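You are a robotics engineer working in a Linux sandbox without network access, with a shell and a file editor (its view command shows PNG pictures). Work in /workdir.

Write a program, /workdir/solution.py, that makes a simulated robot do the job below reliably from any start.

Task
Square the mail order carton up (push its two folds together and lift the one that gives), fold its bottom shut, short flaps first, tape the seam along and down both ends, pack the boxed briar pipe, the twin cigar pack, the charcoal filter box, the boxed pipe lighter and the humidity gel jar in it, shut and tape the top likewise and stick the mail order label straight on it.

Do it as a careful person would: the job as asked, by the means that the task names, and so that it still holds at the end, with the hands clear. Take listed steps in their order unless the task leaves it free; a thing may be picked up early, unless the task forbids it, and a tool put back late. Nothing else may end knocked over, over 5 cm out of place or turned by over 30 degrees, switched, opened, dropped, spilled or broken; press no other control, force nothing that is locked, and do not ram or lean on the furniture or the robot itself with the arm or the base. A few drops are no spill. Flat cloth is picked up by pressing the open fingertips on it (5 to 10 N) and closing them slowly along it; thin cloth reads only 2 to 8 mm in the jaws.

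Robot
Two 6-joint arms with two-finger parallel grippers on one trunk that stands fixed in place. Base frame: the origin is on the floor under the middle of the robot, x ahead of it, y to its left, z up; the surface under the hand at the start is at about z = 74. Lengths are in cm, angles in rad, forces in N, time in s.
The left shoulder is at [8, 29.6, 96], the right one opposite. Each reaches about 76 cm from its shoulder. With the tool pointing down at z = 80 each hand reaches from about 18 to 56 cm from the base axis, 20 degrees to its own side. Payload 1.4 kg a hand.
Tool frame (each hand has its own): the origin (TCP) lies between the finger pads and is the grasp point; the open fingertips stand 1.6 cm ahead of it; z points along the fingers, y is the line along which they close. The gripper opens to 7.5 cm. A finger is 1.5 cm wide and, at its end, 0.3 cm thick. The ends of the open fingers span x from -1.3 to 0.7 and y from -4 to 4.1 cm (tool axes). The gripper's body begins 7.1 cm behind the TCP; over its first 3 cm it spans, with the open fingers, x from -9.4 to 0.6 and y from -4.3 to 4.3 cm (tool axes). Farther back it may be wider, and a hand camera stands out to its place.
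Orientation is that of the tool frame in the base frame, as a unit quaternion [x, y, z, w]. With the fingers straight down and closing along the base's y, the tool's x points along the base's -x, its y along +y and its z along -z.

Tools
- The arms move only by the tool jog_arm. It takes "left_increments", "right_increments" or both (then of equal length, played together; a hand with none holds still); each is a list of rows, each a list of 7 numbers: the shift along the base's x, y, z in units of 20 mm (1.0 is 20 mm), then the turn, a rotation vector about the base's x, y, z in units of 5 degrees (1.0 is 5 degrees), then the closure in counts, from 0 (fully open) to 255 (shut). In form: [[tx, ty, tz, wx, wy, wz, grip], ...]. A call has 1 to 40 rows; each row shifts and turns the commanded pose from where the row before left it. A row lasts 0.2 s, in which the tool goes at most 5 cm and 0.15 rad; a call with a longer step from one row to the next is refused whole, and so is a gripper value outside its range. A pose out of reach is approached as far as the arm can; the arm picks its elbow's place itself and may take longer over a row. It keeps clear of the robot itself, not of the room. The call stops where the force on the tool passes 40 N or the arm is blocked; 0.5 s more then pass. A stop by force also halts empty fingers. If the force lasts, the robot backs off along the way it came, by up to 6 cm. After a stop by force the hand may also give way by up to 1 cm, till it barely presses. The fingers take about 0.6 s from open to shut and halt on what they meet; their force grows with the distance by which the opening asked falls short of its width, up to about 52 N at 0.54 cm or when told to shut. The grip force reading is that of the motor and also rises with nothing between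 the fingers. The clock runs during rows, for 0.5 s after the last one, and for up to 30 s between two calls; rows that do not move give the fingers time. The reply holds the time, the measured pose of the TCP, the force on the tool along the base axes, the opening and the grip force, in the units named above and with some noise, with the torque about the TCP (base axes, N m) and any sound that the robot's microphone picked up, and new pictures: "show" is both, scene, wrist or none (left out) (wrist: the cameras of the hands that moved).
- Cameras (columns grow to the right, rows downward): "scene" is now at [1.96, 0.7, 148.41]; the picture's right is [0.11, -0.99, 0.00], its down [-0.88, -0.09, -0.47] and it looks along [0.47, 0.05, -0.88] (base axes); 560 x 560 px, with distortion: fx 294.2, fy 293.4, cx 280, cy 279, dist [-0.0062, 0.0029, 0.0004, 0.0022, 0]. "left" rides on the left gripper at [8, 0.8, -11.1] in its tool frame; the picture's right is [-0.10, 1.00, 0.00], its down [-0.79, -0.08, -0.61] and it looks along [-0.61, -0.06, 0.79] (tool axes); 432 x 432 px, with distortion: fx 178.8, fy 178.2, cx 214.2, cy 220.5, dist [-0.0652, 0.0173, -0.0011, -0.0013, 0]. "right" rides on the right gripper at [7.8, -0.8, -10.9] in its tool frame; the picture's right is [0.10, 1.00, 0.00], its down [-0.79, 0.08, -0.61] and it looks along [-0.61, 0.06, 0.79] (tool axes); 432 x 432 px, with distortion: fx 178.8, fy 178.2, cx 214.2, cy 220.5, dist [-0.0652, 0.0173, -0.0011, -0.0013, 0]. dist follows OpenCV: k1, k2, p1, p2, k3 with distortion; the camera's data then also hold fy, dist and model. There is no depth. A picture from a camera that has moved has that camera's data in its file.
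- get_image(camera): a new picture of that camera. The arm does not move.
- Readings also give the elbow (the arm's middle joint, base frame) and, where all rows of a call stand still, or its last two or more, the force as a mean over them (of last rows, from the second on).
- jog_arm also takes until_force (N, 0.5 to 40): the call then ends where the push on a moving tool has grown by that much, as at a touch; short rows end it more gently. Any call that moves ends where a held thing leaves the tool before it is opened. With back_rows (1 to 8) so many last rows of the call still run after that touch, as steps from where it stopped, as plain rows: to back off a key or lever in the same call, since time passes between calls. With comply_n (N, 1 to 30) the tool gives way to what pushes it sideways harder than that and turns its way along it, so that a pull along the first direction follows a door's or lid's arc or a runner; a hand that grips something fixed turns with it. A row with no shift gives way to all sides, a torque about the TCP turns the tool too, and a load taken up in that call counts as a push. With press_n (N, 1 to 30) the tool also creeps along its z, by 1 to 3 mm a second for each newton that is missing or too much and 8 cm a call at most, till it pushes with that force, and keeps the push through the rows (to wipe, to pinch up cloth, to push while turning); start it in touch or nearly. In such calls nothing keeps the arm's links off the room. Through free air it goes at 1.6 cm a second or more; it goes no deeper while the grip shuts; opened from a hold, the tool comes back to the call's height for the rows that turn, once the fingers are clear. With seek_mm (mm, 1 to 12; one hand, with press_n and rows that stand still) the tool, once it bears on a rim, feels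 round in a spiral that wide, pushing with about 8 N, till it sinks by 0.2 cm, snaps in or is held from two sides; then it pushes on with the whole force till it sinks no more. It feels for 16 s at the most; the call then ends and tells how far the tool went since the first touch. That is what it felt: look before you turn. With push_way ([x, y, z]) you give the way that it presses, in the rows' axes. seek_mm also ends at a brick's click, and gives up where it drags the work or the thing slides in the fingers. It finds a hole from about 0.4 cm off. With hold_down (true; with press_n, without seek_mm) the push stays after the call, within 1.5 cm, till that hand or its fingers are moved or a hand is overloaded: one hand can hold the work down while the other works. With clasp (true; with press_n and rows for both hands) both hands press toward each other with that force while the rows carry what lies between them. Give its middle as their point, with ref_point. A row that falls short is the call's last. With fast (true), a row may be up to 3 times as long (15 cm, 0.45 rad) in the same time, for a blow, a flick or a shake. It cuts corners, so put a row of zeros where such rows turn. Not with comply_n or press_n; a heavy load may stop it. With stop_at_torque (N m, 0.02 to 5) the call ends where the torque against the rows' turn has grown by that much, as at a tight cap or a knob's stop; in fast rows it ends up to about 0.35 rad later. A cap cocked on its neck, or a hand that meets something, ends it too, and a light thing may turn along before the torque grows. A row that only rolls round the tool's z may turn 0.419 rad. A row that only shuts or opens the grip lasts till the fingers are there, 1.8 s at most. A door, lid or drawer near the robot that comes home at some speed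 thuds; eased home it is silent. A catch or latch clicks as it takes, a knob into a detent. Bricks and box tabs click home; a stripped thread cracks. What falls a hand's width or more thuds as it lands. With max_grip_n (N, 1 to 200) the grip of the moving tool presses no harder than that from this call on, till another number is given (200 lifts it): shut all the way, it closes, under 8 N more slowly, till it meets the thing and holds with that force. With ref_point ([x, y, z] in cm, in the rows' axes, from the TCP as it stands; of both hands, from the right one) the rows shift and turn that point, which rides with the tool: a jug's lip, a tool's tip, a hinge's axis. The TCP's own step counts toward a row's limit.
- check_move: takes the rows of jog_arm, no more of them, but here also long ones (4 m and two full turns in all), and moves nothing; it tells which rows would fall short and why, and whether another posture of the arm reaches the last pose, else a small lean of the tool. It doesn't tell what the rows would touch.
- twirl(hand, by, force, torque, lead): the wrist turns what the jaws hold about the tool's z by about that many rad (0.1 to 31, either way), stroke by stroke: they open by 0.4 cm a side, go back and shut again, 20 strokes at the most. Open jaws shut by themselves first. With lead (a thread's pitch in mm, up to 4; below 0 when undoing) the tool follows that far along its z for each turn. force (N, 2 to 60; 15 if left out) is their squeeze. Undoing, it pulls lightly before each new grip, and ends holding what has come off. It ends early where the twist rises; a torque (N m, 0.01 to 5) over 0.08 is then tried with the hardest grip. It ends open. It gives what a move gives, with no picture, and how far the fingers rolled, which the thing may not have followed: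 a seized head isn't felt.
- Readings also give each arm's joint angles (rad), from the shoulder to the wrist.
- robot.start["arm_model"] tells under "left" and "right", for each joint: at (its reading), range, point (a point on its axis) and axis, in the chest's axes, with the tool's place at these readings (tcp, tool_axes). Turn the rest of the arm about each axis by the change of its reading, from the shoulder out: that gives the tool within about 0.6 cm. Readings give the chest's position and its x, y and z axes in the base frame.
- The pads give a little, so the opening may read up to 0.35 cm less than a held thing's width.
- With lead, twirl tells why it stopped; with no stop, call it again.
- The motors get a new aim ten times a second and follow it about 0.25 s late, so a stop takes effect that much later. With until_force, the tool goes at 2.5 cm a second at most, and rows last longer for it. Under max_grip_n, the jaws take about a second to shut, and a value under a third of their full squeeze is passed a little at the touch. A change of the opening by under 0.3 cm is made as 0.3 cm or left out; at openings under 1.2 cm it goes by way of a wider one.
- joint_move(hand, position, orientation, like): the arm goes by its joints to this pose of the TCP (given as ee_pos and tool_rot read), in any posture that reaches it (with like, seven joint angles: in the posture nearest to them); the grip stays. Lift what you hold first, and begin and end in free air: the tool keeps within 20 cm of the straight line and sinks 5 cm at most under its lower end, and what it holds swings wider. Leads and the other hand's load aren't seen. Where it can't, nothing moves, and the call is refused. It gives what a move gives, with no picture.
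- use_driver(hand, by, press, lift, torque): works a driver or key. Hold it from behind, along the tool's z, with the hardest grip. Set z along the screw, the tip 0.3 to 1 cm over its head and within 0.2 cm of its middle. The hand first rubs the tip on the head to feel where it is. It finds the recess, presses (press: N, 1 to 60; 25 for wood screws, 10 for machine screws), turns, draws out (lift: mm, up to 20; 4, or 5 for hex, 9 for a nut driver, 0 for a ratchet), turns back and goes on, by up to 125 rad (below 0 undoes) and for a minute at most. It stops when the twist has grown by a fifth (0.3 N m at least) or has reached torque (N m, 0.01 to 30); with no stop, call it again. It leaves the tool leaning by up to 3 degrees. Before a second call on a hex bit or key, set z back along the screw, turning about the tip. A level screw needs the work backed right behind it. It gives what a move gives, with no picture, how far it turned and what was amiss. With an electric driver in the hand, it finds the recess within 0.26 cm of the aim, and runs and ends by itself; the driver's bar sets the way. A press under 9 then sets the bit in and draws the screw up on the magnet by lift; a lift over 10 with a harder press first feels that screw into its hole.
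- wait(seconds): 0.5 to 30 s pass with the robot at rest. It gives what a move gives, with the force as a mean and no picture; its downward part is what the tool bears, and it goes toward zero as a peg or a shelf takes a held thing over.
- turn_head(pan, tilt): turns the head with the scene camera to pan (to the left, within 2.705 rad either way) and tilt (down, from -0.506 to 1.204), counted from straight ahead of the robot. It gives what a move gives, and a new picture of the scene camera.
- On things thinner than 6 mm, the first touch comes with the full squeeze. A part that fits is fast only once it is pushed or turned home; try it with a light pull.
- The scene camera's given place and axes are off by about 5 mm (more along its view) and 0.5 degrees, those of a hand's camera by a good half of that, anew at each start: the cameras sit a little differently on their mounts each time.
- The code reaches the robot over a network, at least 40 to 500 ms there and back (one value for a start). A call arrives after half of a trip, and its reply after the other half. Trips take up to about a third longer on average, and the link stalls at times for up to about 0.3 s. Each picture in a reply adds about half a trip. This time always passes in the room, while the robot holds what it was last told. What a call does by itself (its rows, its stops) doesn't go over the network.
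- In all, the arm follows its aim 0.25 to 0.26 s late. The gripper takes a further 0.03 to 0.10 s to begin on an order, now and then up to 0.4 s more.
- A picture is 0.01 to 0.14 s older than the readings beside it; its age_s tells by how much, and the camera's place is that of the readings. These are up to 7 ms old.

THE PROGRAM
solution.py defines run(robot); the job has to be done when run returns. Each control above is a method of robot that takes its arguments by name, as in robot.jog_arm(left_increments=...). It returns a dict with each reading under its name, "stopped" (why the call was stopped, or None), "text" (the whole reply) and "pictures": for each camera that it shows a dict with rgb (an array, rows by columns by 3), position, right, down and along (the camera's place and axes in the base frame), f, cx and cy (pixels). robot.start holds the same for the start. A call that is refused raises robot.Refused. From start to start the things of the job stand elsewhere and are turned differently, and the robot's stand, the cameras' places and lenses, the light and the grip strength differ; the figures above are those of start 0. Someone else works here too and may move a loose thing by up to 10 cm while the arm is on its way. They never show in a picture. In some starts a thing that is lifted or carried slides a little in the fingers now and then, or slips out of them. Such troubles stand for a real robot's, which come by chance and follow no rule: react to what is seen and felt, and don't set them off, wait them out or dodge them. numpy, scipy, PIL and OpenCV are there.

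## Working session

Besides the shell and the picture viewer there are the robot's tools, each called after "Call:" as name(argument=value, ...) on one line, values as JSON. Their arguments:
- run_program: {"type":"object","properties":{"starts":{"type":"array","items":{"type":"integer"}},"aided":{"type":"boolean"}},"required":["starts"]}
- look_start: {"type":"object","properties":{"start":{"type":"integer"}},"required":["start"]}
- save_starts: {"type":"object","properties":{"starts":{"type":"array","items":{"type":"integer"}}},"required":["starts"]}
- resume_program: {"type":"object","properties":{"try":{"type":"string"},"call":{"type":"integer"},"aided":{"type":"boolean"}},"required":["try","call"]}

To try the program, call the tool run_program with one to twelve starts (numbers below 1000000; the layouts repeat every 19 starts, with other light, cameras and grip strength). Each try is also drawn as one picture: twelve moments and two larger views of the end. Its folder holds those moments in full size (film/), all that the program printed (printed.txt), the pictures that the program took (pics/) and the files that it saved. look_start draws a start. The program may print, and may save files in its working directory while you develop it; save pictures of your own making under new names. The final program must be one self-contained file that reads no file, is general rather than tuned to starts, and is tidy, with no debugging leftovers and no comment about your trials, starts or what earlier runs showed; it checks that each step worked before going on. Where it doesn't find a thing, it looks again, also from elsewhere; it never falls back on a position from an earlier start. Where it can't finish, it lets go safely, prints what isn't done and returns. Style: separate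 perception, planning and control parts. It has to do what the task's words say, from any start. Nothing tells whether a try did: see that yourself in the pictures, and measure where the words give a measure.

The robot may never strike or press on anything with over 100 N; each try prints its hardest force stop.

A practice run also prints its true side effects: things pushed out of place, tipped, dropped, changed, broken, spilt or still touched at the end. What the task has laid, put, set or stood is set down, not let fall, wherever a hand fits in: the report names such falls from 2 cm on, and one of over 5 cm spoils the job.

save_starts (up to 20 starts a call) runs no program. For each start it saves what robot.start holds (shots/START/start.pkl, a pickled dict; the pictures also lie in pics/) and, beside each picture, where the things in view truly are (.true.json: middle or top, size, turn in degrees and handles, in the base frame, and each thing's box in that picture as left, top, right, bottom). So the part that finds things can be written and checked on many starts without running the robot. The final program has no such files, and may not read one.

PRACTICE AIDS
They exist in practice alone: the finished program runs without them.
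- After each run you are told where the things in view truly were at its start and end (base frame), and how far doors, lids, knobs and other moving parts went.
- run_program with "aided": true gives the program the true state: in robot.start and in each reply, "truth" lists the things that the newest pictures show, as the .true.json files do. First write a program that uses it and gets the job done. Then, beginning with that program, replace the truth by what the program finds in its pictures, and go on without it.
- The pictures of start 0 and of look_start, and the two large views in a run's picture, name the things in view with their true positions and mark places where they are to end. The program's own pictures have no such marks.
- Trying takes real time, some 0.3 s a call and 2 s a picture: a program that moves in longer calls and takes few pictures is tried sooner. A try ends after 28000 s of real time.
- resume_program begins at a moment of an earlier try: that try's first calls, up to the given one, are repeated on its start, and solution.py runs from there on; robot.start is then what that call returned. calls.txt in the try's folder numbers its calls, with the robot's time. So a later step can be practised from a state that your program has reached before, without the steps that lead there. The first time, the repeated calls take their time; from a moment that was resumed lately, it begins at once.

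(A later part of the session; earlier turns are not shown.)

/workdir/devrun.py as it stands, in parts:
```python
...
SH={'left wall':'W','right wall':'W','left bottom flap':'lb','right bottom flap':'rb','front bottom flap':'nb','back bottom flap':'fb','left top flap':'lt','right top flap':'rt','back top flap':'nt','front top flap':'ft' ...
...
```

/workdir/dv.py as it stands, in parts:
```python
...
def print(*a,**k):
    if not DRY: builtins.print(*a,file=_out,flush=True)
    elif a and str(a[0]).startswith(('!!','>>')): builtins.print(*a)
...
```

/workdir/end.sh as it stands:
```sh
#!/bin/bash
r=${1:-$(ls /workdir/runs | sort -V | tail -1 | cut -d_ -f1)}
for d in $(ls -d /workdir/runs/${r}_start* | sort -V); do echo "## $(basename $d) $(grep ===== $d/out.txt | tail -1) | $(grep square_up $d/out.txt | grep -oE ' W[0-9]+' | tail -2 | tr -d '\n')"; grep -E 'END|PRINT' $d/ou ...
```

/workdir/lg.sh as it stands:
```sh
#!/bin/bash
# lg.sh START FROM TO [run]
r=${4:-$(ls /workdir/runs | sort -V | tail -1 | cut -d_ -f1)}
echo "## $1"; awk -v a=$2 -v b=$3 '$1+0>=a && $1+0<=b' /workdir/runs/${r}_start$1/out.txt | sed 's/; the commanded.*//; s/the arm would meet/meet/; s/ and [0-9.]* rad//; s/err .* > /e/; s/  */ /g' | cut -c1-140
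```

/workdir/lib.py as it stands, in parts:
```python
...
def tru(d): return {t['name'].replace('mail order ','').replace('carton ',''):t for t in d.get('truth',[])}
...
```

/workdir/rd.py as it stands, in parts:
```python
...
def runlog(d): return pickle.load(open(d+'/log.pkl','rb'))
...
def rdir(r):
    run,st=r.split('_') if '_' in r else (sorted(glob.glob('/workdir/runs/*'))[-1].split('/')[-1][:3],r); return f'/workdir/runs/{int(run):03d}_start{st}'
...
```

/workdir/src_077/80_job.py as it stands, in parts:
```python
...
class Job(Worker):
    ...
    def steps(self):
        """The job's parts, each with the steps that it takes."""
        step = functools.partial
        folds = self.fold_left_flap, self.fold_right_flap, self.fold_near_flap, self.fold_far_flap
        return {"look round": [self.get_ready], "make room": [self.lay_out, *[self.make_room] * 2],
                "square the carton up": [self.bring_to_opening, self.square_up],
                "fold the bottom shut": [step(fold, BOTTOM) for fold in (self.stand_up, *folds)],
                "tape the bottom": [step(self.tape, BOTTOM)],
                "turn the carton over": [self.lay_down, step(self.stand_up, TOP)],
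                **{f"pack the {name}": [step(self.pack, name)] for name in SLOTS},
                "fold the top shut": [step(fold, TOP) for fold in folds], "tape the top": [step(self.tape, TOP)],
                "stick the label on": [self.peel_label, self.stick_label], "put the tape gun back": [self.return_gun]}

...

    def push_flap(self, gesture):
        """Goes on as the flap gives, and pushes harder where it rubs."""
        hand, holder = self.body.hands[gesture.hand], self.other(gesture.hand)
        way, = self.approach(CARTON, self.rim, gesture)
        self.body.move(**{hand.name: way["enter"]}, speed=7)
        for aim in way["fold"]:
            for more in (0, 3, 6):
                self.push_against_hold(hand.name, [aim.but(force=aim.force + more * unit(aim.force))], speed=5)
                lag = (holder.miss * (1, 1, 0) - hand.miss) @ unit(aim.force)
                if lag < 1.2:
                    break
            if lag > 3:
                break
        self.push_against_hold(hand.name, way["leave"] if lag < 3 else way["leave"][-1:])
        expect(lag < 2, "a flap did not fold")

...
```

View /workdir/v/a.png

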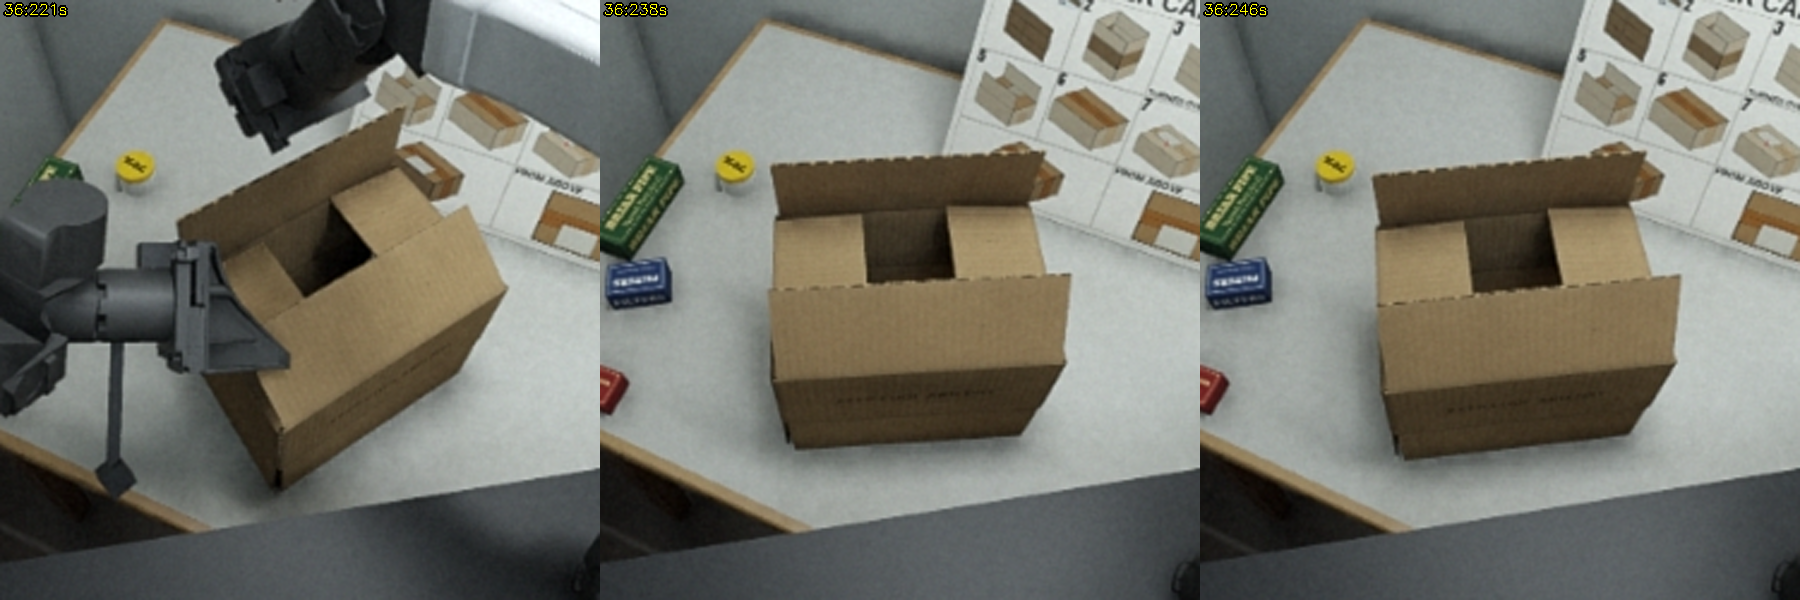

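```bash
cd /workdir && cat rd.py; cat devrun.py | head -150
```

```text
import glob,pickle,functools,json,cv2
@functools.lru_cache(None)
def runlog(d): return pickle.load(open(d+'/log.pkl','rb'))
@functools.lru_cache(None)
def picmap(d):
    M={}
    for cam in('scene','left','right'):
        F=sorted(glob.glob(f'{d}/pics/*_{cam}.png'),key=lambda p:int(p.split('/')[-1].split('_')[0]))
        C=[n for n,w,r in runlog(d)[0] if cam in r['cams']]
        M.update({(n,cam):f for n,f in zip(C[::-1],F[::-1])})
    return M
def rdir(r):
    run,st=r.split('_') if '_' in r else (sorted(glob.glob('/workdir/runs/*'))[-1].split('/')[-1][:3],r); return f'/workdir/runs/{int(run):03d}_start{st}'
def picture(d,n,cam):
    f=picmap(d)[n,cam]; return {**json.load(open(f[:-3]+'json')),'rgb':cv2.imread(f)[:,:,::-1]}
"""dev wrapper: logs calls, checkpoints stages"""
import lib,traceback,time,os
from lib import *
SH={'left wall':'W','right wall':'W','left bottom flap':'lb','right bottom flap':'rb','front bottom flap':'nb','back bottom flap':'fb','left top flap':'lt','right top flap':'rt','back top flap':'nt','front top flap':'ft'}
TN={**NAMES,GUN:'red tape gun',FEEDER:'label'}
v=lambda a:'('+','.join('%.1f'%x for x in a)+')'
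def where():
    S=traceback.extract_stack(); a=[f for f in S if '80_job' in f.filename and f.name!='push_against_hold'][-1:]+[f for f in S if '70_sk' in f.filename][-1:]
    return '/'.join(f'{f.name[:10]}{f.lineno}' for f in a)
class Proxy:
    def __init__(s,robot,show): s.r=robot; s.start=robot.start; s.Refused=robot.Refused; s.n=0; s.out=open('out.txt','w',buffering=1); s.T=tru(robot.start); s.ang={}; s.show=show; s.log=[]; s.stage=0
    def say(s,*a): print(s.n,*a,file=s.out)
    def __getattr__(s,name):
        def call(**k):
            w=where()
            if name=='jog_arm' and s.stage in s.show and not any(x in w for x in('/go','get_r')): k['show']='scene'
            rep=getattr(s.r,name)(**k); s.n+=1; T=tru(rep); s.T=T; s.log.append((s.n,w,{**{a:b for a,b in rep.items() if a not in('pictures','text')},'cams':list(rep.get('pictures') or ())}))
            rep.pop('truth',0); return rep
        return call
    def angles(s):
        o=''
        for n,k in SH.items():
            if n in s.T and abs(s.T[n]['now']-s.ang.get(k,0))>2.5: s.ang[k]=s.T[n]['now']; o+=f' {k}{s.ang[k]:.0f}'
        return o
def carton_err(c,T):
    M=np.array([b.mean(0) for b in c.solids[::3]]); E=[M[norm(M-t['centre']).argmin()]-t['centre'] for n,t in T.items() if n.endswith('wall') or n=='carton']
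    return v(np.mean(E,0))+'%.1f'%norm(np.array(E)).max() if E else '?'
def peer(job,P):
    for h,sd in SIDE.items():
        def build(az,el,roll):
            eye=rot_z(sd*az)@rot_x(sd*el)@(0,sd*20,0); cam=frame(np.array([-.61,-.06*sd,.79]),np.array([-.1*sd,1,0]))
            return {'enter':[Aim(eye+(0,sd*12.5,-4),frame(-eye,np.cross(-eye,Z))@rot_z(roll)@cam.T,WIDE,ref=np.array([8,.8*sd,-11.]))]}
        g=Gesture(h,build,az=(0,20,-20,40,55),el=(35,48,58),roll=range(0,360,20)); c=g.rate(job.arms[h],job.rim(),job.world.obstacles(carton=True))
        if c.min()<1.5:
            with contextlib.suppress(Trouble): job.travel(h,g.way(c.argmin(),job.rim())['enter'][0]); job.sight(h); P.say('PEER',h); job.park(h)
def make(last=99,show=(),resume=None,hook=None,once=()):
    def run(robot):
        P=Proxy(robot,show); states=[]; take=Body.take
        def take2(b,rep):
            was={h:(H.aim,H.wanted.copy(),H.readings,H.width) for h,H in b.hands.items()}
            try: return take(b,rep)
            finally:
                o=''
                for h,H in b.hands.items():
                    a,_,q,wd=was[h]
                    if np.abs(q-H.readings).max()>.01 or abs(wd-H.width)>.1: o+=f' {h[0].upper()}{v(H.pose().point-a.point)}'+(f'w{H.width:.2f}' if abs(wd-H.width)>.1 else '')
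                w=where(); ang=P.angles(); hd=(rep.get('heard') or '').replace('rip, ','r')+''.join(re.findall(r'out of reach.*?\((.*?)\)',rep['text']))
                if '/go' not in w and 'get_r' not in w or ang or hd or rep['stopped']: P.say(w+o+ang,hd,rep['stopped'] or '')
        Body.take=take2
        def state(): return pickle.dumps({**{k:x for k,x in job.__dict__.items() if k not in('body','layout')},'hands':job.body.hands})
        fc=World.follow_carton
        def fc2(w,views,*a,**k):
            states.append((P.n,'carton',len(views),a,state())); e=carton_err(w.carton,P.T); r=fc(w,views,*a,**k); c=w.carton
            P.say('  SEE',int(r),v(c.place),'s%.0f'%c.shear+'L'*c.lying,np.int32(c.upper),'err',e,'>',carton_err(c,P.T)); return r
        World.follow_carton=fc2
        def err(w,n):
            if TN.get(n) not in P.T or n not in w.places: return 0,''
            t=P.T[TN[n]]; p=w.places[n]; e=[p.x-t['centre'][0],p.y-t['centre'][1],0 if n==JAR else wrap(p.yaw-t['yaw'],90)]; return max(abs(e[0]),abs(e[1]),abs(e[2])/7),n[:3]+v(e)
        cf=World.confirm
        def cf2(w,views,n):
            states.append((P.n,'confirm',len(views),(n,),state())); r=cf(w,views,n); P.say('  CONFIRM',n,int(r),v(w.places[n]),err(w,n)[1]); return r
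        World.confirm=cf2
        sv=World.survey
        def sv2(w,sc,names):
            states.append((P.n,'survey',1,(list(names),),state())); r=sv(w,sc,names); bad=[e for m,e in(err(w,n) for n in names) if m>.5]
            if r or bad and w.errors['scene'].any(): P.say('  SURVEY missing',r,*bad)
            return r
        World.survey=sv2
        ch=Worker.choose
        def ch2(j,g,p,*a):
            c=j.rate(g,p,*a); P.say('  plan',where().split('/')[0],g.hand[0],'%.1f'%c.min(),*g.styles[c.argmin()].values()); return ch(j,g,p,*a)
        Worker.choose=ch2
        lib.print=lambda *a:P.say('PRINT',*a)
        first=0
        if resume:
            first=resume[1]; n,d,hands=pickle.load(open(glob.glob(f'/workdir/runs/{resume[0]}/ck{first}_*.pkl')[0],'rb')); P.n=n
            job=Job.__new__(Job); job.__dict__.update(d); b=job.body=Body.__new__(Body); b.robot,b.hands,b.left,b.right,b.heard=P,hands,hands[LEFT],hands[RIGHT],''
        else: job=Job(P)
        try:
            if hook: hook(job,P)
            for k,(name,step) in list(enumerate(job.steps().items()))[first:last+2]:
                pickle.dump((P.n,{a:b for a,b in job.__dict__.items() if a!='body'},job.body.hands),open(f'ck{k}_{P.n}.pkl','wb'))
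                if k>last: break
                P.stage=k; P.say('=====',k,name); [job.attempt(f) if k not in once else f() for f in step]
                if k==1: L=job.layout; P.say('layout',*(v(p) for p in(L.opening,L.setting[BOTTOM],L.folding[BOTTOM],L.taping[BOTTOM],L.lying,L.setting[TOP],L.folding[TOP],L.taping[TOP])))
            P.say('END ok')
            if last>=14: peer(job,P)
        except Trouble as e: P.say('END TROUBLE',e); P.get_image(camera='scene'); P.say(P.angles())
        except Exception: P.say('END ERROR',traceback.format_exc()[-900:])
        pickle.dump((P.log,states),open('log.pkl','wb'))
    return run
```

```bash
cd /workdir && cat > tf.py <<'E'
import sys,glob,re
from rd import *
from lib import *
from devrun import SH
for d in sorted(sum((glob.glob(f'/workdir/runs/{r}_start*') for r in sys.argv[1:]),[])):
    try: L=runlog(d)[0]
    except Exception: continue
    A={};cur=None;out=[]
    for n,w,r in L:
        T=tru(r); A.update({k:T[m]['now'] for m,k in SH.items() if m in T})
        if w.startswith('fold_far_f') and 'go' not in w and 'park' not in w:
            e='t' if A.get('lt',0)>40 else 'b'; cur=[f'{n}:'+'/'.join('%.1f'%A.get(x,0) for x in('W','l'+e,'r'+e))+'/%.0f'%A['n'+e]]; last=None
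        elif cur and w.startswith('push_flap') and '/' not in w:
            cur.append('%.0f'%A['f'+e])
        elif cur and len(cur)>2: out.append(' '.join(cur[:1]+cur[2:])); cur=None
    print(d.split('/')[-1].replace('start',''),' | '.join(out))
E
python3 tf.py 072 073 074 075 076 077; cat > t.py <<'E'
from rd import *
from lib import *
from devrun import SH
import sys
L=runlog(rdir(sys.argv[1]))[0];A={}
for n,w,r in L:
    T=tru(r); A.update({k:T[m]['now'] for m,k in SH.items() if m in T})
    if int(sys.argv[2])<=n<=int(sys.argv[3]): print(n,w,' '.join(f'{k}{x:.1f}' for k,x in A.items()),[ (np.round(t['centre'],1).tolist(),t.get('yaw')) for m,t in T.items() if m=='carton'],r.get('left_force'),r.get('right_force'))
E
python3 t.py 077_36 219 235
```

```text
072_0 147:87.7/89.0/87.1/56 18 42 48 72 80 82 82 44 | 399:87.9/86.5/89.0/57 18 43 61 78 78 81 81 81 45
072_1 163:88.4/88.7/86.5/54 15 40 45 66 83 83 44 | 383:88.0/86.5/56.4/56 17 42 51 74 80 84 44
072_10 
072_11 129:87.7/89.0/87.8/55 16 42 46 69 81 82 82 44 | 365:87.8/86.4/56.1/56 14 41 46 71 82 84 43
072_13 132:87.7/89.0/86.2/56 16 42 45 68 82 82 42 | 369:88.5/86.9/88.7/57 19 42 54 76 79 81 42
072_14 124:89.5/88.0/87.4/55 18 42 53 76 79 81 81 81 46 | 362:89.3/87.3/88.2/57 19 42 58 80 80 82 44
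072_16 193:87.8/89.0/86.3/56 18 42 45 65 83 84 44 | 457:88.8/87.0/88.5/57 18 42 58 78 78 80 80 43
072_17 224:87.7/89.0/86.6/55 16 16 17 17 17 17 17 17 6 | 256:88.6/88.6/86.6/54 19 40 42 58 80 87 43 | 484:88.2/86.6/88.9/56 15 41 51 73 80 82 42
072_5 176:89.1/88.2/87.1/54 18 42 44 64 84 85 44 | 410:89.4/87.3/88.1/56 20 42 52 80 80 81 82 44
072_7 176:89.8/87.7/87.5/55 18 42 46 70 82 83 83 44 | 413:89.5/87.4/88.0/56 20 42 50 76 82 84 44
072_8 192:89.3/88.1/87.2/55 18 42 45 64 82 85 43 | 444:89.1/87.2/88.3/56 21 41 47 72 84 86 44
072_9 128:87.7/89.0/86.3/55 16 42 45 63 82 83 43 | 365:88.4/86.7/88.8/56 19 43 59 78 78 80 80 44
073_8 
074_10 
075_10 
076_10 227:88.3/88.8/86.7/56 17 42 46 72 81 83 43
077_21 183:88.7/88.5/86.9/55 20 43 43 59 82 90 45 | 440:88.4/86.7/88.8/56 20 42 51 78 81 83 83 44
077_22 123:89.2/88.2/87.2/56 18 42 48 71 80 81 82 43 | 357:89.5/87.4/56.6/56 18 42 53 77 80 81 81 44
077_23 167:88.3/88.8/86.6/56 16 42 48 72 81 82 82 44 | 487:88.1/86.5/88.9/56 15 42 55 78 79 81 81 43
077_25 
077_27 187:89.5/88.0/87.4/56 18 42 50 72 81 82 82 44
077_29 245:88.7/88.5/86.9/55 17 42 49 68 82 83 43 | 510:89.5/87.4/88.0/56 20 42 53 78 80 81 43
077_31 161:88.1/88.9/86.5/56 16 42 46 67 81 81 81 44 | 380:87.9/86.5/88.9/57 16 42 48 73 81 82 42
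077_32 130:88.6/88.6/86.7/54 18 42 53 76 78 79 79 80 44 | 408:88.4/86.7/88.8/56 20 42 62 76 76 78 78 78 44
077_34 196:87.7/89.0/86.4/56 17 42 53 78 78 80 80 44 | 428:88.7/86.9/88.5/56 19 42 56 78 78 81 42
077_35 177:88.3/88.8/86.6/56 17 42 45 62 81 84 43 | 424:89.2/87.2/88.2/56 17 42 47 71 81 83 42
077_36 219:87.7/89.0/86.1/55 14 16 16 16 16 16 16 16 6
077_37 157:87.7/89.0/86.3/56 17 42 47 72 81 83 83 44 | 405:87.9/86.5/89.0/57 16 41 62 76 77 79 80 80 44
219 fold_far_f245 fb0.3 nt0.4 lt-1.2 W87.7 lb89.0 nb54.8 ft0.2 rb86.1 rt1.0 [([26.7, -16.7, 87.6], -65.0)] [-0.1, 0.6, 0.5] [-3.6, 0.0, -2.5]
220 push_flap187/go100 fb0.3 nt0.4 lt-1.2 W87.7 lb89.0 nb54.8 ft0.3 rb86.1 rt1.0 [([26.7, -16.7, 87.6], -65.0)] [0.4, 0.3, 0.6] [3.2, 2.4, 2.3]
221 push_flap187/look37 fb0.3 nt1.3 lt-1.2 W87.7 lb89.0 nb54.8 ft0.3 rb86.1 rt1.0 [([26.7, -16.7, 87.6], -65.0)] None None
222 push_flap188 fb0.3 nt1.3 lt-1.2 W87.7 lb89.0 nb54.8 ft0.3 rb86.1 rt1.0 [([26.7, -16.7, 87.6], -65.0)] [-0.1, 0.3, 0.2] [5.6, 3.7, 2.3]
223 push_flap191 fb13.8 nt0.2 lt-1.2 W88.3 lb88.8 nb54.6 ft1.6 rb86.5 rt1.0 [([26.4, -16.7, 87.6], -66.0)] [-2.1, -2.3, 0.8] [7.0, 4.2, 5.5]
224 push_flap191 fb15.5 nt-1.4 lt-1.2 W88.5 lb88.7 nb54.7 ft4.1 rb86.6 rt1.0 [([24.6, -16.9, 87.6], -69.0)] [-5.1, -2.2, 1.7] [9.5, 4.0, 5.6]
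225 push_flap191 fb15.8 nt-1.4 lt-1.2 W89.2 lb88.1 nb54.8 ft3.0 rb87.1 rt1.0 [([23.3, -16.8, 87.6], -72.0)] [-4.1, -5.5, 1.2] [10.1, 2.9, 4.7]
226 push_flap191 fb15.8 nt-1.4 lt-1.2 W89.3 lb88.1 nb54.8 ft3.1 rb87.2 rt1.0 [([23.2, -16.8, 87.6], -73.0)] [-9.7, -2.0, 2.0] [11.3, 4.5, 7.0]
227 push_flap191 fb16.1 nt-1.4 lt-1.2 W89.8 lb87.7 nb54.8 ft3.2 rb87.6 rt1.0 [([22.9, -16.8, 87.6], -74.0)] [-7.5, -4.6, 0.6] [13.2, 6.7, 10.2]
228 push_flap191 fb16.0 nt-1.4 lt-1.2 W89.8 lb87.7 nb54.8 ft3.3 rb87.6 rt1.0 [([22.9, -16.8, 87.6], -74.0)] [-6.4, -1.4, 0.9] [10.9, 1.9, 11.4]
229 push_flap191 fb16.1 nt-1.4 lt-1.2 W89.9 lb87.7 nb54.8 ft3.3 rb87.6 rt1.0 [([22.9, -16.8, 87.6], -74.0)] [-9.2, -2.2, 1.4] [10.9, 2.2, 12.0]
230 push_flap191 fb16.1 nt-1.4 lt-1.2 W89.9 lb87.7 nb54.8 ft3.3 rb87.6 rt1.0 [([22.9, -16.8, 87.6], -74.0)] [-10.1, -5.1, 0.8] [12.8, 6.6, 13.3]
231 push_flap197 fb5.6 nt-1.4 lt-1.2 W89.7 lb87.8 nb54.3 ft0.9 rb87.4 rt1.0 [([24.1, -16.8, 87.6], -72.0)] [-0.5, -1.1, -0.2] [-4.0, -1.3, -1.3]
232 attempt35/let_go230 fb5.4 nt-1.4 lt-1.2 W89.7 lb87.7 nb53.1 ft0.9 rb87.4 rt1.0 [([24.3, -16.9, 87.8], -72.0)] [0.5, -0.6, -1.2] [-1.9, -1.1, -0.8]
233 attempt35/back_off239 fb5.4 nt-1.4 lt-1.2 W89.6 lb87.1 nb43.5 ft0.9 rb86.5 rt1.0 [([24.4, -16.8, 87.6], -72.0)] [0.7, -0.4, -1.5] [-3.1, -0.7, -0.9]
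234 attempt35/back_off241 fb5.3 nt0.9 lt-1.2 W89.3 lb86.6 nb33.5 ft0.9 rb84.7 rt1.0 [([23.8, -13.3, 87.6], -82.0)] [2.5, -3.2, -0.4] [-3.3, -1.6, -1.0]
235 attempt35/back_off241 fb5.4 nt0.9 lt-1.2 W89.3 lb86.6 nb33.4 ft0.8 rb84.7 rt1.0 [([23.8, -13.3, 87.6], -83.0)] [1.6, -2.4, -0.6] [1.6, -0.4, -2.4]
```

```bash
cd /workdir && ./lg.sh 34 428 540 077 | cut -c1-170; grep -n "AJAR\|SPRING_BACK\|DEEPEST" src/50*.py src/4*.py | head; grep layout runs/077_start34/out.txt
```

```text
## 34
428 fold_far_f245 
428 plan push_flap187 r 0.0 0 -2.5
430 SEE 1 (43.3,-14.8,8.4) s91 [53 86 1 86] e(-0.1,0.1,-0.0)0.2
431 push_flap188 R(0.0,0.3,-0.1) 
432 push_flap191 R(-0.7,-0.1,-1.1) ft19 
433 push_flap191 R(-1.3,-0.3,-2.0) ft42 
434 push_flap191 L(-0.2,0.4,-0.4) R(-1.3,-0.4,-1.5) ft56 
435 push_flap191 R(-2.0,-0.6,-1.8) ft78 
436 push_flap191 L(-0.2,0.4,-0.4) R(-0.9,-0.3,-0.3) 
437 push_flap191 R(0.3,0.0,1.0) ft81 
438 push_flap197 L(-0.5,0.2,-0.3) R(0.1,0.1,-0.1) ft42 
440 bring_to_t255 L(-0.4,0.1,-0.3) nt42 
441 glide175 L(-0.3,-0.2,-0.1) 
442 bring_to_t257/release214 L(-0.2,-0.2,-0.1)w3.08 nt32 
443 bring_to_t257/release215 L(-0.0,-0.1,0.0) 
445 SEE 1 (48.8,-6.4,60.9) s91 [31 86 42 86] e(-0.2,0.0,-0.1)0.2
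445 ===== 12 tape the top
446 plan fetch_gun275 r 0.0 10
449 CONFIRM tape gun 1 (44.8,-67.2,16.6) tap(-0.1,-0.1,1.6)
450 fetch_gun275/pick154 R(-0.1,-0.1,0.1) 
451 fetch_gun275/pick155 
452 fetch_gun275/pick156 R(0.1,-0.2,-0.1)w2.17 
453 fetch_gun275/pick162 R(0.0,0.3,-0.7) 
453 plan hold_shut278 l 0.0 20 0
455 SEE 1 (48.8,-6.5,60.9) s91 [31 86 41 86] e(-0.1,0.1,-0.0)0.2
456 hold_shut279 L(-0.1,-0.0,0.2) 
457 hold_shut281 L(2.0,0.4,0.8) nt45 
458 hold_shut281 L(2.1,0.6,-0.9) nt71 ft70 
459 hold_shut281 L(0.7,-0.3,-0.8) lt90 nt90 ft82 
460 hold_shut281 L(0.3,-0.6,-0.7) 
460 plan tape319 r 0.0 0.2
461 tape319/go100 L(0.8,-2.0,1.3) R(-19.6,-53.4,-15.0)w0.00 nt76 ft75 stopped in row 6 (right hand): the held thing left the tool
461 PRINT Trouble: stopped in row 6 (right hand): the held thing left the tool
462 attempt35/let_go230 
463 attempt35/back_off241 L(-0.3,0.2,-0.9) nt58 ft54 
464 attempt35/back_off241 R(0.1,0.1,-0.4) 
467 SEE 1 (48.6,-6.4,60.9) s91 [47 86 45 86] e(-0.1,0.0,0.0)0.1
469 plan fetch_gun275 r 5.1 10
472 CONFIRM tape gun 1 (46.7,-68.3,25.8) tap(-0.2,-0.1,-0.2)
473 fetch_gun275/pick154 R(-0.0,-0.4,0.2) 
474 fetch_gun275/pick155 
475 fetch_gun275/pick156 R(0.0,-0.1,0.4)w2.17 
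476 fetch_gun275/pick162 R(0.0,0.1,-0.2) 
476 plan hold_shut278 l 0.0 20 0
477 hold_shut278/go100 L(-0.3,1.3,-1.8) nt49 ft46 
478 SEE 1 (48.6,-6.4,60.8) s91 [48 86 45 86] e(-0.1,0.0,0.0)0.2
479 hold_shut279 L(-0.5,1.2,-1.7) 
480 hold_shut281 L(0.6,1.0,-1.7) nt64 ft63 
481 hold_shut281 L(0.4,1.1,-2.9) nt90 ft83 
482 hold_shut281 L(0.4,0.3,-1.2) 
483 hold_shut281 L(0.2,-0.0,-1.1) 
483 plan tape319 r 0.0 0.2
486 SEE 1 (48.6,-6.4,60.9) s91 [90 90 89 90] e(-0.2,0.0,0.0)0.2
487 roll_tape292 R(0.0,-0.1,0.4) 
488 roll_tape292 R(-0.6,0.3,-0.1) 
488 PRINT Trouble: the tape does not stick.
489 attempt35/let_go230 L(0.5,-0.4,1.2) R(0.6,-0.4,0.4) 
490 attempt35/back_off241 L(0.2,0.2,-0.4) nt69 ft67 
491 attempt35/go100 L(-0.5,1.4,-1.7) nt53 ft49 
494 set_down305/put171 R(0.1,-0.1,0.6) 
495 set_down305/put172 R(0.2,-0.1,0.3) 
496 set_down305/put173 R(0.4,0.0,0.9) 
497 set_down305/put176 R(0.3,-0.1,0.7) 
498 set_down305/put177 R(0.1,-0.7,0.1)w6.53 
499 set_down305/put178 R(-0.1,-0.3,0.8) 
501 SEE 1 (48.2,-2.8,48.7) s91 [50 86 48 86] e(-0.1,0.1,0.0)0.2
501 plan hold_near_224 l 1.0 -62
503 SEE 1 (48.2,-2.8,48.7) s91 [52 86 48 86] e(-0.1,0.0,0.0)0.1
504 hold_near_224/pinch206 L(-0.3,1.0,-1.7) 
505 hold_near_224/pinch207 L(-0.3,1.0,-2.0)w0.00 
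505 PRINT Trouble: the flap is not in the fingers.
506 attempt35/let_go230 L(0.0,0.9,-1.9) 
507 attempt35/back_off241 L(-0.4,1.1,-2.1) 
509 SEE 1 (49.2,-4.1,50.3) s91 [51 86 48 86] e(-0.1,-0.0,0.0)0.1
509 plan hold_near_224 l 1.2 -62
511 SEE 1 (49.2,-4.1,50.3) s91 [51 86 48 86] e(-0.1,0.1,0.0)0.1
512 hold_near_224/pinch206 L(-0.2,1.1,-1.5) 
513 hold_near_224/pinch207 L(-0.3,1.1,-2.1)w0.00 
513 PRINT Trouble: the flap is not in the fingers.
514 attempt35/let_go230 L(0.1,1.0,-2.0) 
515 attempt35/back_off241 L(-0.4,1.2,-2.1) 
516 END TROUBLE the flap is not in the fingers
517 
src/50_layout.py:6:CLOSED, AJAR = (90, 90, 90, 90), (40, 86, 44, 86)
src/50_layout.py:10:DEEPEST_FOLD, SPRING_BACK = {BOTTOM: 140, TOP: 110}, 0.53
src/50_layout.py:69:            gestures = [hold_far_flap().only("rest"), pinch_near_flap(), fold_short_flap(RIGHT, DEEPEST_FOLD[end]),
src/50_layout.py:72:            demands = [(hold_far_flap(), rim), (fold_short_flap(LEFT, DEEPEST_FOLD[end]), rim)]
88 layout (46.0,-8.0,0.0) (44.0,-6.0,5.0) (42.0,-22.0,0.0) (48.0,-10.0,55.0) (50.0,-6.0,10.0) (44.0,4.0,0.0) (44.0,-16.0,10.0) (48.0,-6.0,61.0)
```

```bash
cd /workdir && cat src/60_control.py
```

```text
# ======================================================================================
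# Control
# ======================================================================================

ROW_TIME, ROW_SHIFT, ROW_TURN, ROWS_PER_CALL = 0.2, 4.6, 0.14, 40
FRICTION_LAG = np.radians([0.2, 0.47, 0.36, 0.26, 0.45, 0.3])
SAG = np.radians([0.0, 0.15, -0.24, 0.08, -0.04, 0.09])
HARDEST_GRIP = 200
SLIPPED = re.compile(r"row (?P<row>\d+) \((?P<hand>left|right) hand\): the held thing left")
FELL_SHORT = re.compile(r"(?P<hand>left|right) hand out of reach.*?row (?P<row>\d+).*?short by (?P<by>[\d.]+) cm")


class Trouble(Exception):
    """A step did not work."""


def expect(condition, trouble):
    if not condition:
        raise Trouble(trouble)


@dataclass
class Cargo:
    """What a hand carries, in tool axes."""
    boxes: list = ()
    weight: float = 0.0
    centre: np.ndarray = field(default_factory=ZERO.copy)

    @classmethod
    def of(cls, boxes, aim, weight, centre):
        return cls([(box - aim.tcp) @ aim.axes for box in boxes], weight, (centre - aim.tcp) @ aim.axes)

    @property
    def balls(self):
        return np.pad(filled(self.boxes, 2.5), ((0, 0), (0, 1))) if self.boxes else ()


class Hand:
    """One soft arm: it pushes by being told to go beyond where it is meant to be."""

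    def __init__(self, name, reply):
        self.name, self.arm, self.cargo = name, Arm(name), Cargo()
        self.read(reply)
        self.aim = Aim(ZERO, DOWN, self.width)
        self.give_in()

    def read(self, reply):
        self.readings = np.array(reply[self.name + "_joint angles"], float)[[0, 1, 3, 4, 5, 6]]
        self.width = reply[self.name + "_grip_width"]
        self.read_pose = (np.array(reply[self.name + "_ee_pos"], float),
                          Rotation.from_quat(reply[self.name + "_tool_rot"]).as_matrix())

    def give_in(self):
        """Takes the measured pose as the aim, as the robot does after a stop."""
        self.aim, self.wanted = self.pose(), self.joints
        self.told, self.told_pose = self.readings, self.read_pose
        self.lag = self.trim = np.zeros(6)

    def recalibrate(self, arm):
        self.wanted = self.wanted + arm.offsets - self.arm.offsets
        self.arm = arm
        self.aim = self.pose(self.wanted)

    @property
    def joints(self):
        return self.readings + self.arm.offsets

    def pose(self, joints=None):
        tcp, axes, _, _ = self.arm.chain(self.joints if joints is None else joints)
        return Aim(tcp + axes @ self.aim.ref, axes, self.aim.opening, ref=self.aim.ref)

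    @property
    def miss(self):
        return self.pose().point - self.aim.point

    def balls(self, loaded=True):
        return self.arm.balls(self.joints, self.width, self.cargo.balls if loaded else ())

    def held_boxes(self):
        pose = self.pose()
        return [pose.tcp + box @ pose.axes.T for box in self.cargo.boxes]

    def order(self, joints, aim):
        """The joint readings to ask for, so that the arm gets to `joints` and pushes as aimed."""
        tcp, axes, _, _ = self.arm.chain(joints)
        strain = self.arm.strain(joints, aim.point, aim.force, aim.moment)
        strain = strain + self.arm.strain(joints, tcp + axes @ self.cargo.centre, self.cargo.weight * Z)
        self.lag = np.clip(self.lag + 2 * (joints - self.wanted), -FRICTION_LAG, FRICTION_LAG)
        self.trim = self.trim * np.exp(-3 * np.abs(joints - self.wanted).max())
        self.wanted, self.aim = joints, aim
        order = joints + strain + self.lag + SAG + self.trim - self.arm.offsets
        return np.clip(order, JOINT_LOW - 0.02, JOINT_HIGH + 0.02)

    def trail(self, order, count):
        return np.linspace(self.told, order, count + 1)

    def rows_needed(self, order):
        tcps, axes, _, _ = Arm(self.name).chain(self.trail(order, 8))
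        shifts, turns = norm(np.diff(tcps, axis=0)), norm(to_rotvec(axes[1:] @ axes[:-1].swapaxes(1, 2)))
        return int(8 * max(shifts.max() / ROW_SHIFT, turns.max() / ROW_TURN)) + 1

    def tell(self, order):
        self.told, self.told_pose = order, Arm(self.name).chain(order)[:2]

    def row(self, order):
        tcp, axes = self.told_pose
        self.tell(order)
        shift, turned = self.told_pose[0] - tcp, np.degrees(to_rotvec(self.told_pose[1] @ axes.T))
        return [*(shift / 2).tolist(), *(turned / 5).tolist(), int(round(255 * (1 - np.clip(self.aim.opening / WIDE, 0, 1))))]

    def halt(self, before, order, short):
        """Notes that the rows have ended `short` cm before an order."""
        length = norm(np.subtract(*Arm(self.name).chain(np.array([before, order]))[0]))
        self.tell(order + (before - order) * min(short / (length + 1e-6), 1))


class Body:
    """Moves the two arms and takes pictures."""

    def __init__(self, robot):
        self.robot = robot
        self.hands = {name: Hand(name, robot.start) for name in SIDE}
        self.left, self.right = self.hands[LEFT], self.hands[RIGHT]
        self.heard = ""

    def play(self, steps, **options):
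        """Sends steps, each {hand: (joints, aim)}, as rows.

        It goes on where a mere flap has left the fingers, or where a row has fallen a little short.
        """
        hands = {name: self.hands[name] for name in steps[0]}
        rows, trails, owners = {name: [] for name in hands}, {name: [hand.told] for name, hand in hands.items()}, [0]
        for k, step in enumerate(steps):
            orders = {name: hand.order(*step[name]) for name, hand in hands.items()}
            count = max(hand.rows_needed(orders[name]) for name, hand in hands.items())
            owners += [k] * count
            for name, hand in hands.items():
                trails[name] += list(hand.trail(orders[name], count)[1:])
                rows[name] += [hand.row(order) for order in trails[name][-count:]]
        still = {name: (hand.wanted, hand.aim) for name, hand in self.hands.items()}
        for first in range(0, len(owners) - 1, ROWS_PER_CALL):
            increments = {name + "_increments": rows[name][first:first + ROWS_PER_CALL] for name in hands}
            try:
                reply = self.take(self.robot.jog_arm(**increments, **options))
            except self.robot.Refused as refusal:
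                for name, hand in hands.items():
                    hand.tell(trails[name][first])
                raise Trouble(f"a move was refused: {refusal}") from refusal
            slip, short = SLIPPED.search(reply["stopped"] or ""), FELL_SHORT.search(reply["text"])
            if slip and not self.hands[slip["hand"]].cargo.weight:
                return self.play([{**still, **step} for step in steps[owners[first + int(slip["row"])]:]], **options)
            expect(not reply["stopped"], reply["stopped"])
            if short:
                row = first + int(short["row"])
                for name, hand in hands.items():
                    hand.halt(*trails[name][row - 1:row + 1], float(short["by"]) * (name == short["hand"]))
                expect(float(short["by"]) < 3, f"the {short['hand']} arm is hemmed in")
                return self.play(steps[owners[row] + 1:], **options) if owners[row] < owners[-1] else None

    def take(self, reply):
        self.heard += reply.get("heard") or ""
        for hand in self.hands.values():
            hand.read(reply)
            if reply["stopped"]:
                hand.give_in()
        return reply

    def move(self, left=None, right=None, speed=10.0, hold=0, **options):
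        """Takes the hands in step through their aims, on straight lines."""
        ways = {name: way if isinstance(way, list) else [way] for name, way in ((LEFT, left), (RIGHT, right)) if way}
        starts = {name: self.hands[name].aim for name in ways}
        steps = []
        for k in range(max(map(len, ways.values()))):
            ends = {name: way[min(k, len(way) - 1)] for name, way in ways.items()}
            time = max(starts[name].time_to(ends[name], speed) for name in ways)
            for part in np.linspace(0, 1, int(time / ROW_TIME) + 2)[1:]:
                aims = {name: starts[name].toward(ends[name], part) for name in ways}
                steps.append({name: (self.hands[name].arm.reach(aim), aim) for name, aim in aims.items()})
            starts = ends
        self.play(steps + steps[-1:] * hold, **options)

    def swing(self, routes, opening=None, pace=1.0):
        """Takes hands through postures, {hand: [joints]}, on straight lines of their joints."""
        paths = {name: np.array([self.hands[name].wanted, *route]) for name, route in routes.items()}
        lengths = {name: np.cumsum(np.r_[0, np.abs(np.diff(path, axis=0)).max(1) + 1e-6]) for name, path in paths.items()}
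        count = int(max(length[-1] for length in lengths.values()) / (0.09 * pace)) + 1
        steps = []
        for part in np.cumsum(np.r_[0.25, 0.6, np.ones(count), 0.6, 0.25]) / (count + 1.7):
            step = {}
            for name, path in paths.items():
                joints = np.array([np.interp(part * lengths[name][-1], lengths[name], angles) for angles in path.T])
                aim = self.hands[name].pose(joints)
                step[name] = joints, aim if opening is None else aim.but(opening=opening)
            steps.append(step)
        self.play(steps)

    def relax(self):
        """Takes all push off the hands, where they are."""
        for hand in self.hands.values():
            hand.aim, hand.wanted = hand.pose(), hand.joints
        self.move(self.left.aim, self.right.aim, hold=3)

    def settle(self, *names):
        """Takes out what friction has left between the aims and the measured poses."""
        for name in names:
            hand = self.hands[name]
            hand.trim = hand.trim + np.clip(hand.wanted - hand.joints, -0.015, 0.015)
        self.move(**{name: self.hands[name].aim for name in names})

    def grip(self, name, opening=SHUT, force=HARDEST_GRIP):
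        """Shuts or opens the fingers and gives their opening."""
        self.move(**{name: self.hands[name].aim.but(opening=opening)}, hold=4, max_grip_n=force)
        return self.hands[name].width

    def turn_head(self, pan, tilt):
        self.robot.turn_head(pan=pan, tilt=tilt)

    def picture(self, camera):
        """A view in which all that the robot itself covers is marked as hidden."""
        view = View(self.robot.get_image(camera=camera)["pictures"][camera])
        for hand in self.hands.values():
            centres, radii = hand.balls(loaded=False)
            view = view.without_balls(centres, 1.15 * radii + 0.7)
        return view.without([PLATE], 3) if camera == "scene" else view
```

```bash
cd /workdir; grep -l joint_move runs/*/calls.txt | head; sed -n 460,463p runs/077_start34/calls.txt | cut -c1-300; python3 - <<'E'
from rd import *
from lib import *
L=runlog(rdir('077_34'))[0]
for n,w,r in L:
    if n in (452,453,460,461,462,475,476,486,487,488): 
        T=tru(r); print(n,w,{k:v for k,v in r.items() if k in('left_ee_pos','right_ee_pos','heard','right_grip_force','right_force')}); print('    ',[ (k,{a:b for a,b in t.items() if a in('centre','yaw','size','tilt')}) for k,t in T.items() if 'gun' in k])
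E
./end.sh 077 | grep -A8 "34" | cut -c1-400 | head -20; grep -h "left the tool" runs/07*/out.txt | cut -c1-200
```

```text
460 981.2 s jog_arm
461 983.8 s jog_arm
462 985.2 s jog_arm
463 986.9 s jog_arm
452 fetch_gun275/pick156 {'left_ee_pos': [31.69, 34.95, 112.44], 'right_ee_pos': [39.52, -71.68, 76.59], 'right_force': [-1.1, 2.3, 1.1], 'right_grip_force': 51.6}
     [('red tape gun', {'centre': [44.9, -67.0, 76.9], 'size': [30.7, 12.5, 5.8], 'yaw': 17.0, 'tilt': 0})]
453 fetch_gun275/pick162 {'left_ee_pos': [31.69, 34.95, 112.44], 'right_ee_pos': [39.46, -71.26, 83.07], 'right_force': [0.2, -0.1, -6.2], 'right_grip_force': 52.5}
     [('red tape gun', {'centre': [44.7, -66.7, 83.2], 'size': [30.7, 12.5, 5.8], 'yaw': 17.0, 'tilt': 2})]
460 hold_shut281 {'left_ee_pos': [40.58, -7.26, 85.98], 'right_ee_pos': [39.44, -71.26, 83.06], 'right_force': [0.2, 0.1, -6.0], 'right_grip_force': 52.1}
     [('red tape gun', {'centre': [44.7, -66.7, 83.2], 'size': [30.7, 12.5, 5.8], 'yaw': 17.0, 'tilt': 2})]
461 tape319/go100 {'left_ee_pos': [41.04, -8.39, 88.02], 'right_ee_pos': [46.8, -69.72, 89.07], 'right_force': [0.2, 0.5, -0.4], 'right_grip_force': 40.0}
     [('red tape gun', {'centre': [46.9, -68.2, 76.9], 'size': [30.7, 12.5, 5.8], 'yaw': 26.0, 'tilt': 0})]
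462 attempt35/let_go230 {'left_ee_pos': [41.04, -8.41, 88.0], 'right_ee_pos': [46.79, -69.72, 89.08], 'right_force': [-2.6, 3.0, -0.9], 'right_grip_force': 39.9}
     [('red tape gun', {'centre': [46.9, -68.2, 76.9], 'size': [30.7, 12.5, 5.8], 'yaw': 26.0, 'tilt': 0})]
475 fetch_gun275/pick156 {'left_ee_pos': [31.13, 36.3, 110.37], 'right_ee_pos': [42.08, -73.79, 77.18], 'right_force': [-3.0, 0.9, 0.5], 'right_grip_force': 52.3}
     [('red tape gun', {'centre': [47.0, -68.3, 76.9], 'size': [30.7, 12.5, 5.8], 'yaw': 25.0, 'tilt': 1})]
476 fetch_gun275/pick162 {'left_ee_pos': [31.13, 36.3, 110.37], 'right_ee_pos': [42.11, -73.59, 83.57], 'right_force': [4.3, -8.3, -5.5], 'right_grip_force': 52.0}
     [('red tape gun', {'centre': [47.1, -68.3, 82.9], 'size': [30.7, 12.5, 5.8], 'yaw': 24.0, 'tilt': 3})]
486 tape319/look37 {}
     [('red tape gun', {'centre': [68.2, -15.8, 96.9], 'size': [30.7, 12.5, 5.8], 'yaw': 63.0, 'tilt': 94})]
487 roll_tape292 {'left_ee_pos': [40.28, -6.48, 85.44], 'right_ee_pos': [65.53, -14.5, 99.19], 'right_force': [0.7, -0.5, -2.4], 'right_grip_force': 51.9}
     [('red tape gun', {'centre': [67.5, -15.5, 91.7], 'size': [30.7, 12.5, 5.8], 'yaw': 66.0, 'tilt': 94})]
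488 roll_tape292 {'left_ee_pos': [40.27, -6.48, 85.44], 'right_ee_pos': [63.89, -13.34, 103.88], 'right_force': [8.9, -3.1, -4.9], 'right_grip_force': 52.1}
     [('red tape gun', {'centre': [66.0, -14.7, 96.3], 'size': [30.7, 12.5, 5.8], 'yaw': 61.0, 'tilt': 94})]
## 077_start27 343 ===== 9 pack the filter box |  W112 W46
368 PRINT Trouble: the filter box is not in the fingers.
387 PRINT Trouble: the filter box has left the fingers.
405 PRINT Trouble: the filter box has left the fingers.
425 PRINT Trouble: the filter box is not in the fingers.
428 END TROUBLE the filter box is not in the fingers
## 077_start29 594 ===== 14 put the tape gun back |  W110 W44
610 END ok
## 077_start31 465 ===== 14 put the tape gun back |  W110 W45
--
## 077_start34 445 ===== 12 tape the top |  W110 W45
144 PRINT Trouble: a flap did not fold.
461 PRINT Trouble: stopped in row 6 (right hand): the held thing left the tool; the commanded pose is now the measured one.
488 PRINT Trouble: the tape does not stick.
505 PRINT Trouble: the flap is not in the fingers.
513 PRINT Trouble: the flap is not in the fingers.
516 END TROUBLE the flap is not in the fingers
## 077_start35 508 ===== 14 put the tape gun back |  W111 W46
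509 END ok
329 pack351/pick150 L(-0.1,0.1,-0.1)w2.98  stopped in row 4 (left hand): the held thing left the tool; the commanded pose is now the measured one
329 PRINT Trouble: stopped in row 4 (left hand): the held thing left the tool; the commanded pose is now the measured one.
217 stand_up153 R(-5.9,-3.4,-2.4)  stopped in row 6 (right hand): the held thing left the tool; the commanded pose is now the measured one
174 stand_up152 R(0.1,-0.2,0.2)w1.85 W40 fb-8  stopped in row 5 (right hand): the held thing left the tool; the commanded pose is now the measured one
268 stand_up153 R(-6.7,-3.7,-2.9) ft0  stopped in row 5 (right hand): the held thing left the tool; the commanded pose is now the measured one
282 stand_up152 R(0.8,0.3,1.0)w1.57 ft-4  stopped in row 4 (right hand): the held thing left the tool; the commanded pose is now the measured one
175 stand_up149 R(0.1,-0.0,0.0)w2.08 fb-4  stopped in row 5 (right hand): the held thing left the tool; the commanded pose is now the measured one
131 stand_up149 R(0.3,0.1,0.3)w1.96 W40 fb-6  stopped in row 4 (right hand): the held thing left the tool; the commanded pose is now the measured one
272 stand_up150 R(-8.4,-1.7,-3.5) ft-1  stopped in row 4 (right hand): the held thing left the tool; the commanded pose is now the measured one
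213 stand_up150 R(-7.0,-5.5,-3.3) ft-0  stopped in row 4 (right hand): the held thing left the tool; the commanded pose is now the measured one
115 stand_up149 R(-0.1,-0.0,-0.1)w2.08 W41 fb-4  stopped in row 5 (right hand): the held thing left the tool; the commanded pose is now the measured one
277 stand_up150 R(-8.0,-4.2,-3.5)  stopped in row 3 (right hand): the held thing left the tool; the commanded pose is now the measured one
82 stand_up150 R(-10.6,1.0,-9.1) W50  stopped in row 4 (right hand): the held thing left the tool; the commanded pose is now the measured one
262 stand_up150 R(-8.3,-5.0,-3.3) ft-0  stopped in row 5 (right hand): the held thing left the tool; the commanded pose is now the measured one
461 tape319/go100 L(0.8,-2.0,1.3) R(-19.6,-53.4,-15.0)w0.00 nt76 ft75  stopped in row 6 (right hand): the held thing left the tool; the commanded pose is now the measured one
461 PRINT Trouble: stopped in row 6 (right hand): the held thing left the tool; the commanded pose is now the measured one.
129 stand_up150 R(-9.8,3.5,-8.8) W49  stopped in row 4 (right hand): the held thing left the tool; the commanded pose is now the measured one
171 stand_up150 R(-7.6,3.8,-7.2) W51 fb-3  stopped in row 5 (right hand): the held thing left the tool; the commanded pose is now the measured one
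59 set_down305/go100 L(-0.1,-0.4,-0.2)w3.16  stopped in row 18 (left hand): the held thing left the tool; the commanded pose is now the measured one
59 PRINT Trouble: stopped in row 18 (left hand): the held thing left the tool; the commanded pose is now the measured one.
```

```bash
cd /workdir && export OMP_NUM_THREADS=1 && python3 m.py 150,100,560,510 1.5 3 077_34:455,467,486
```

```text
(615, 1845, 3)
```

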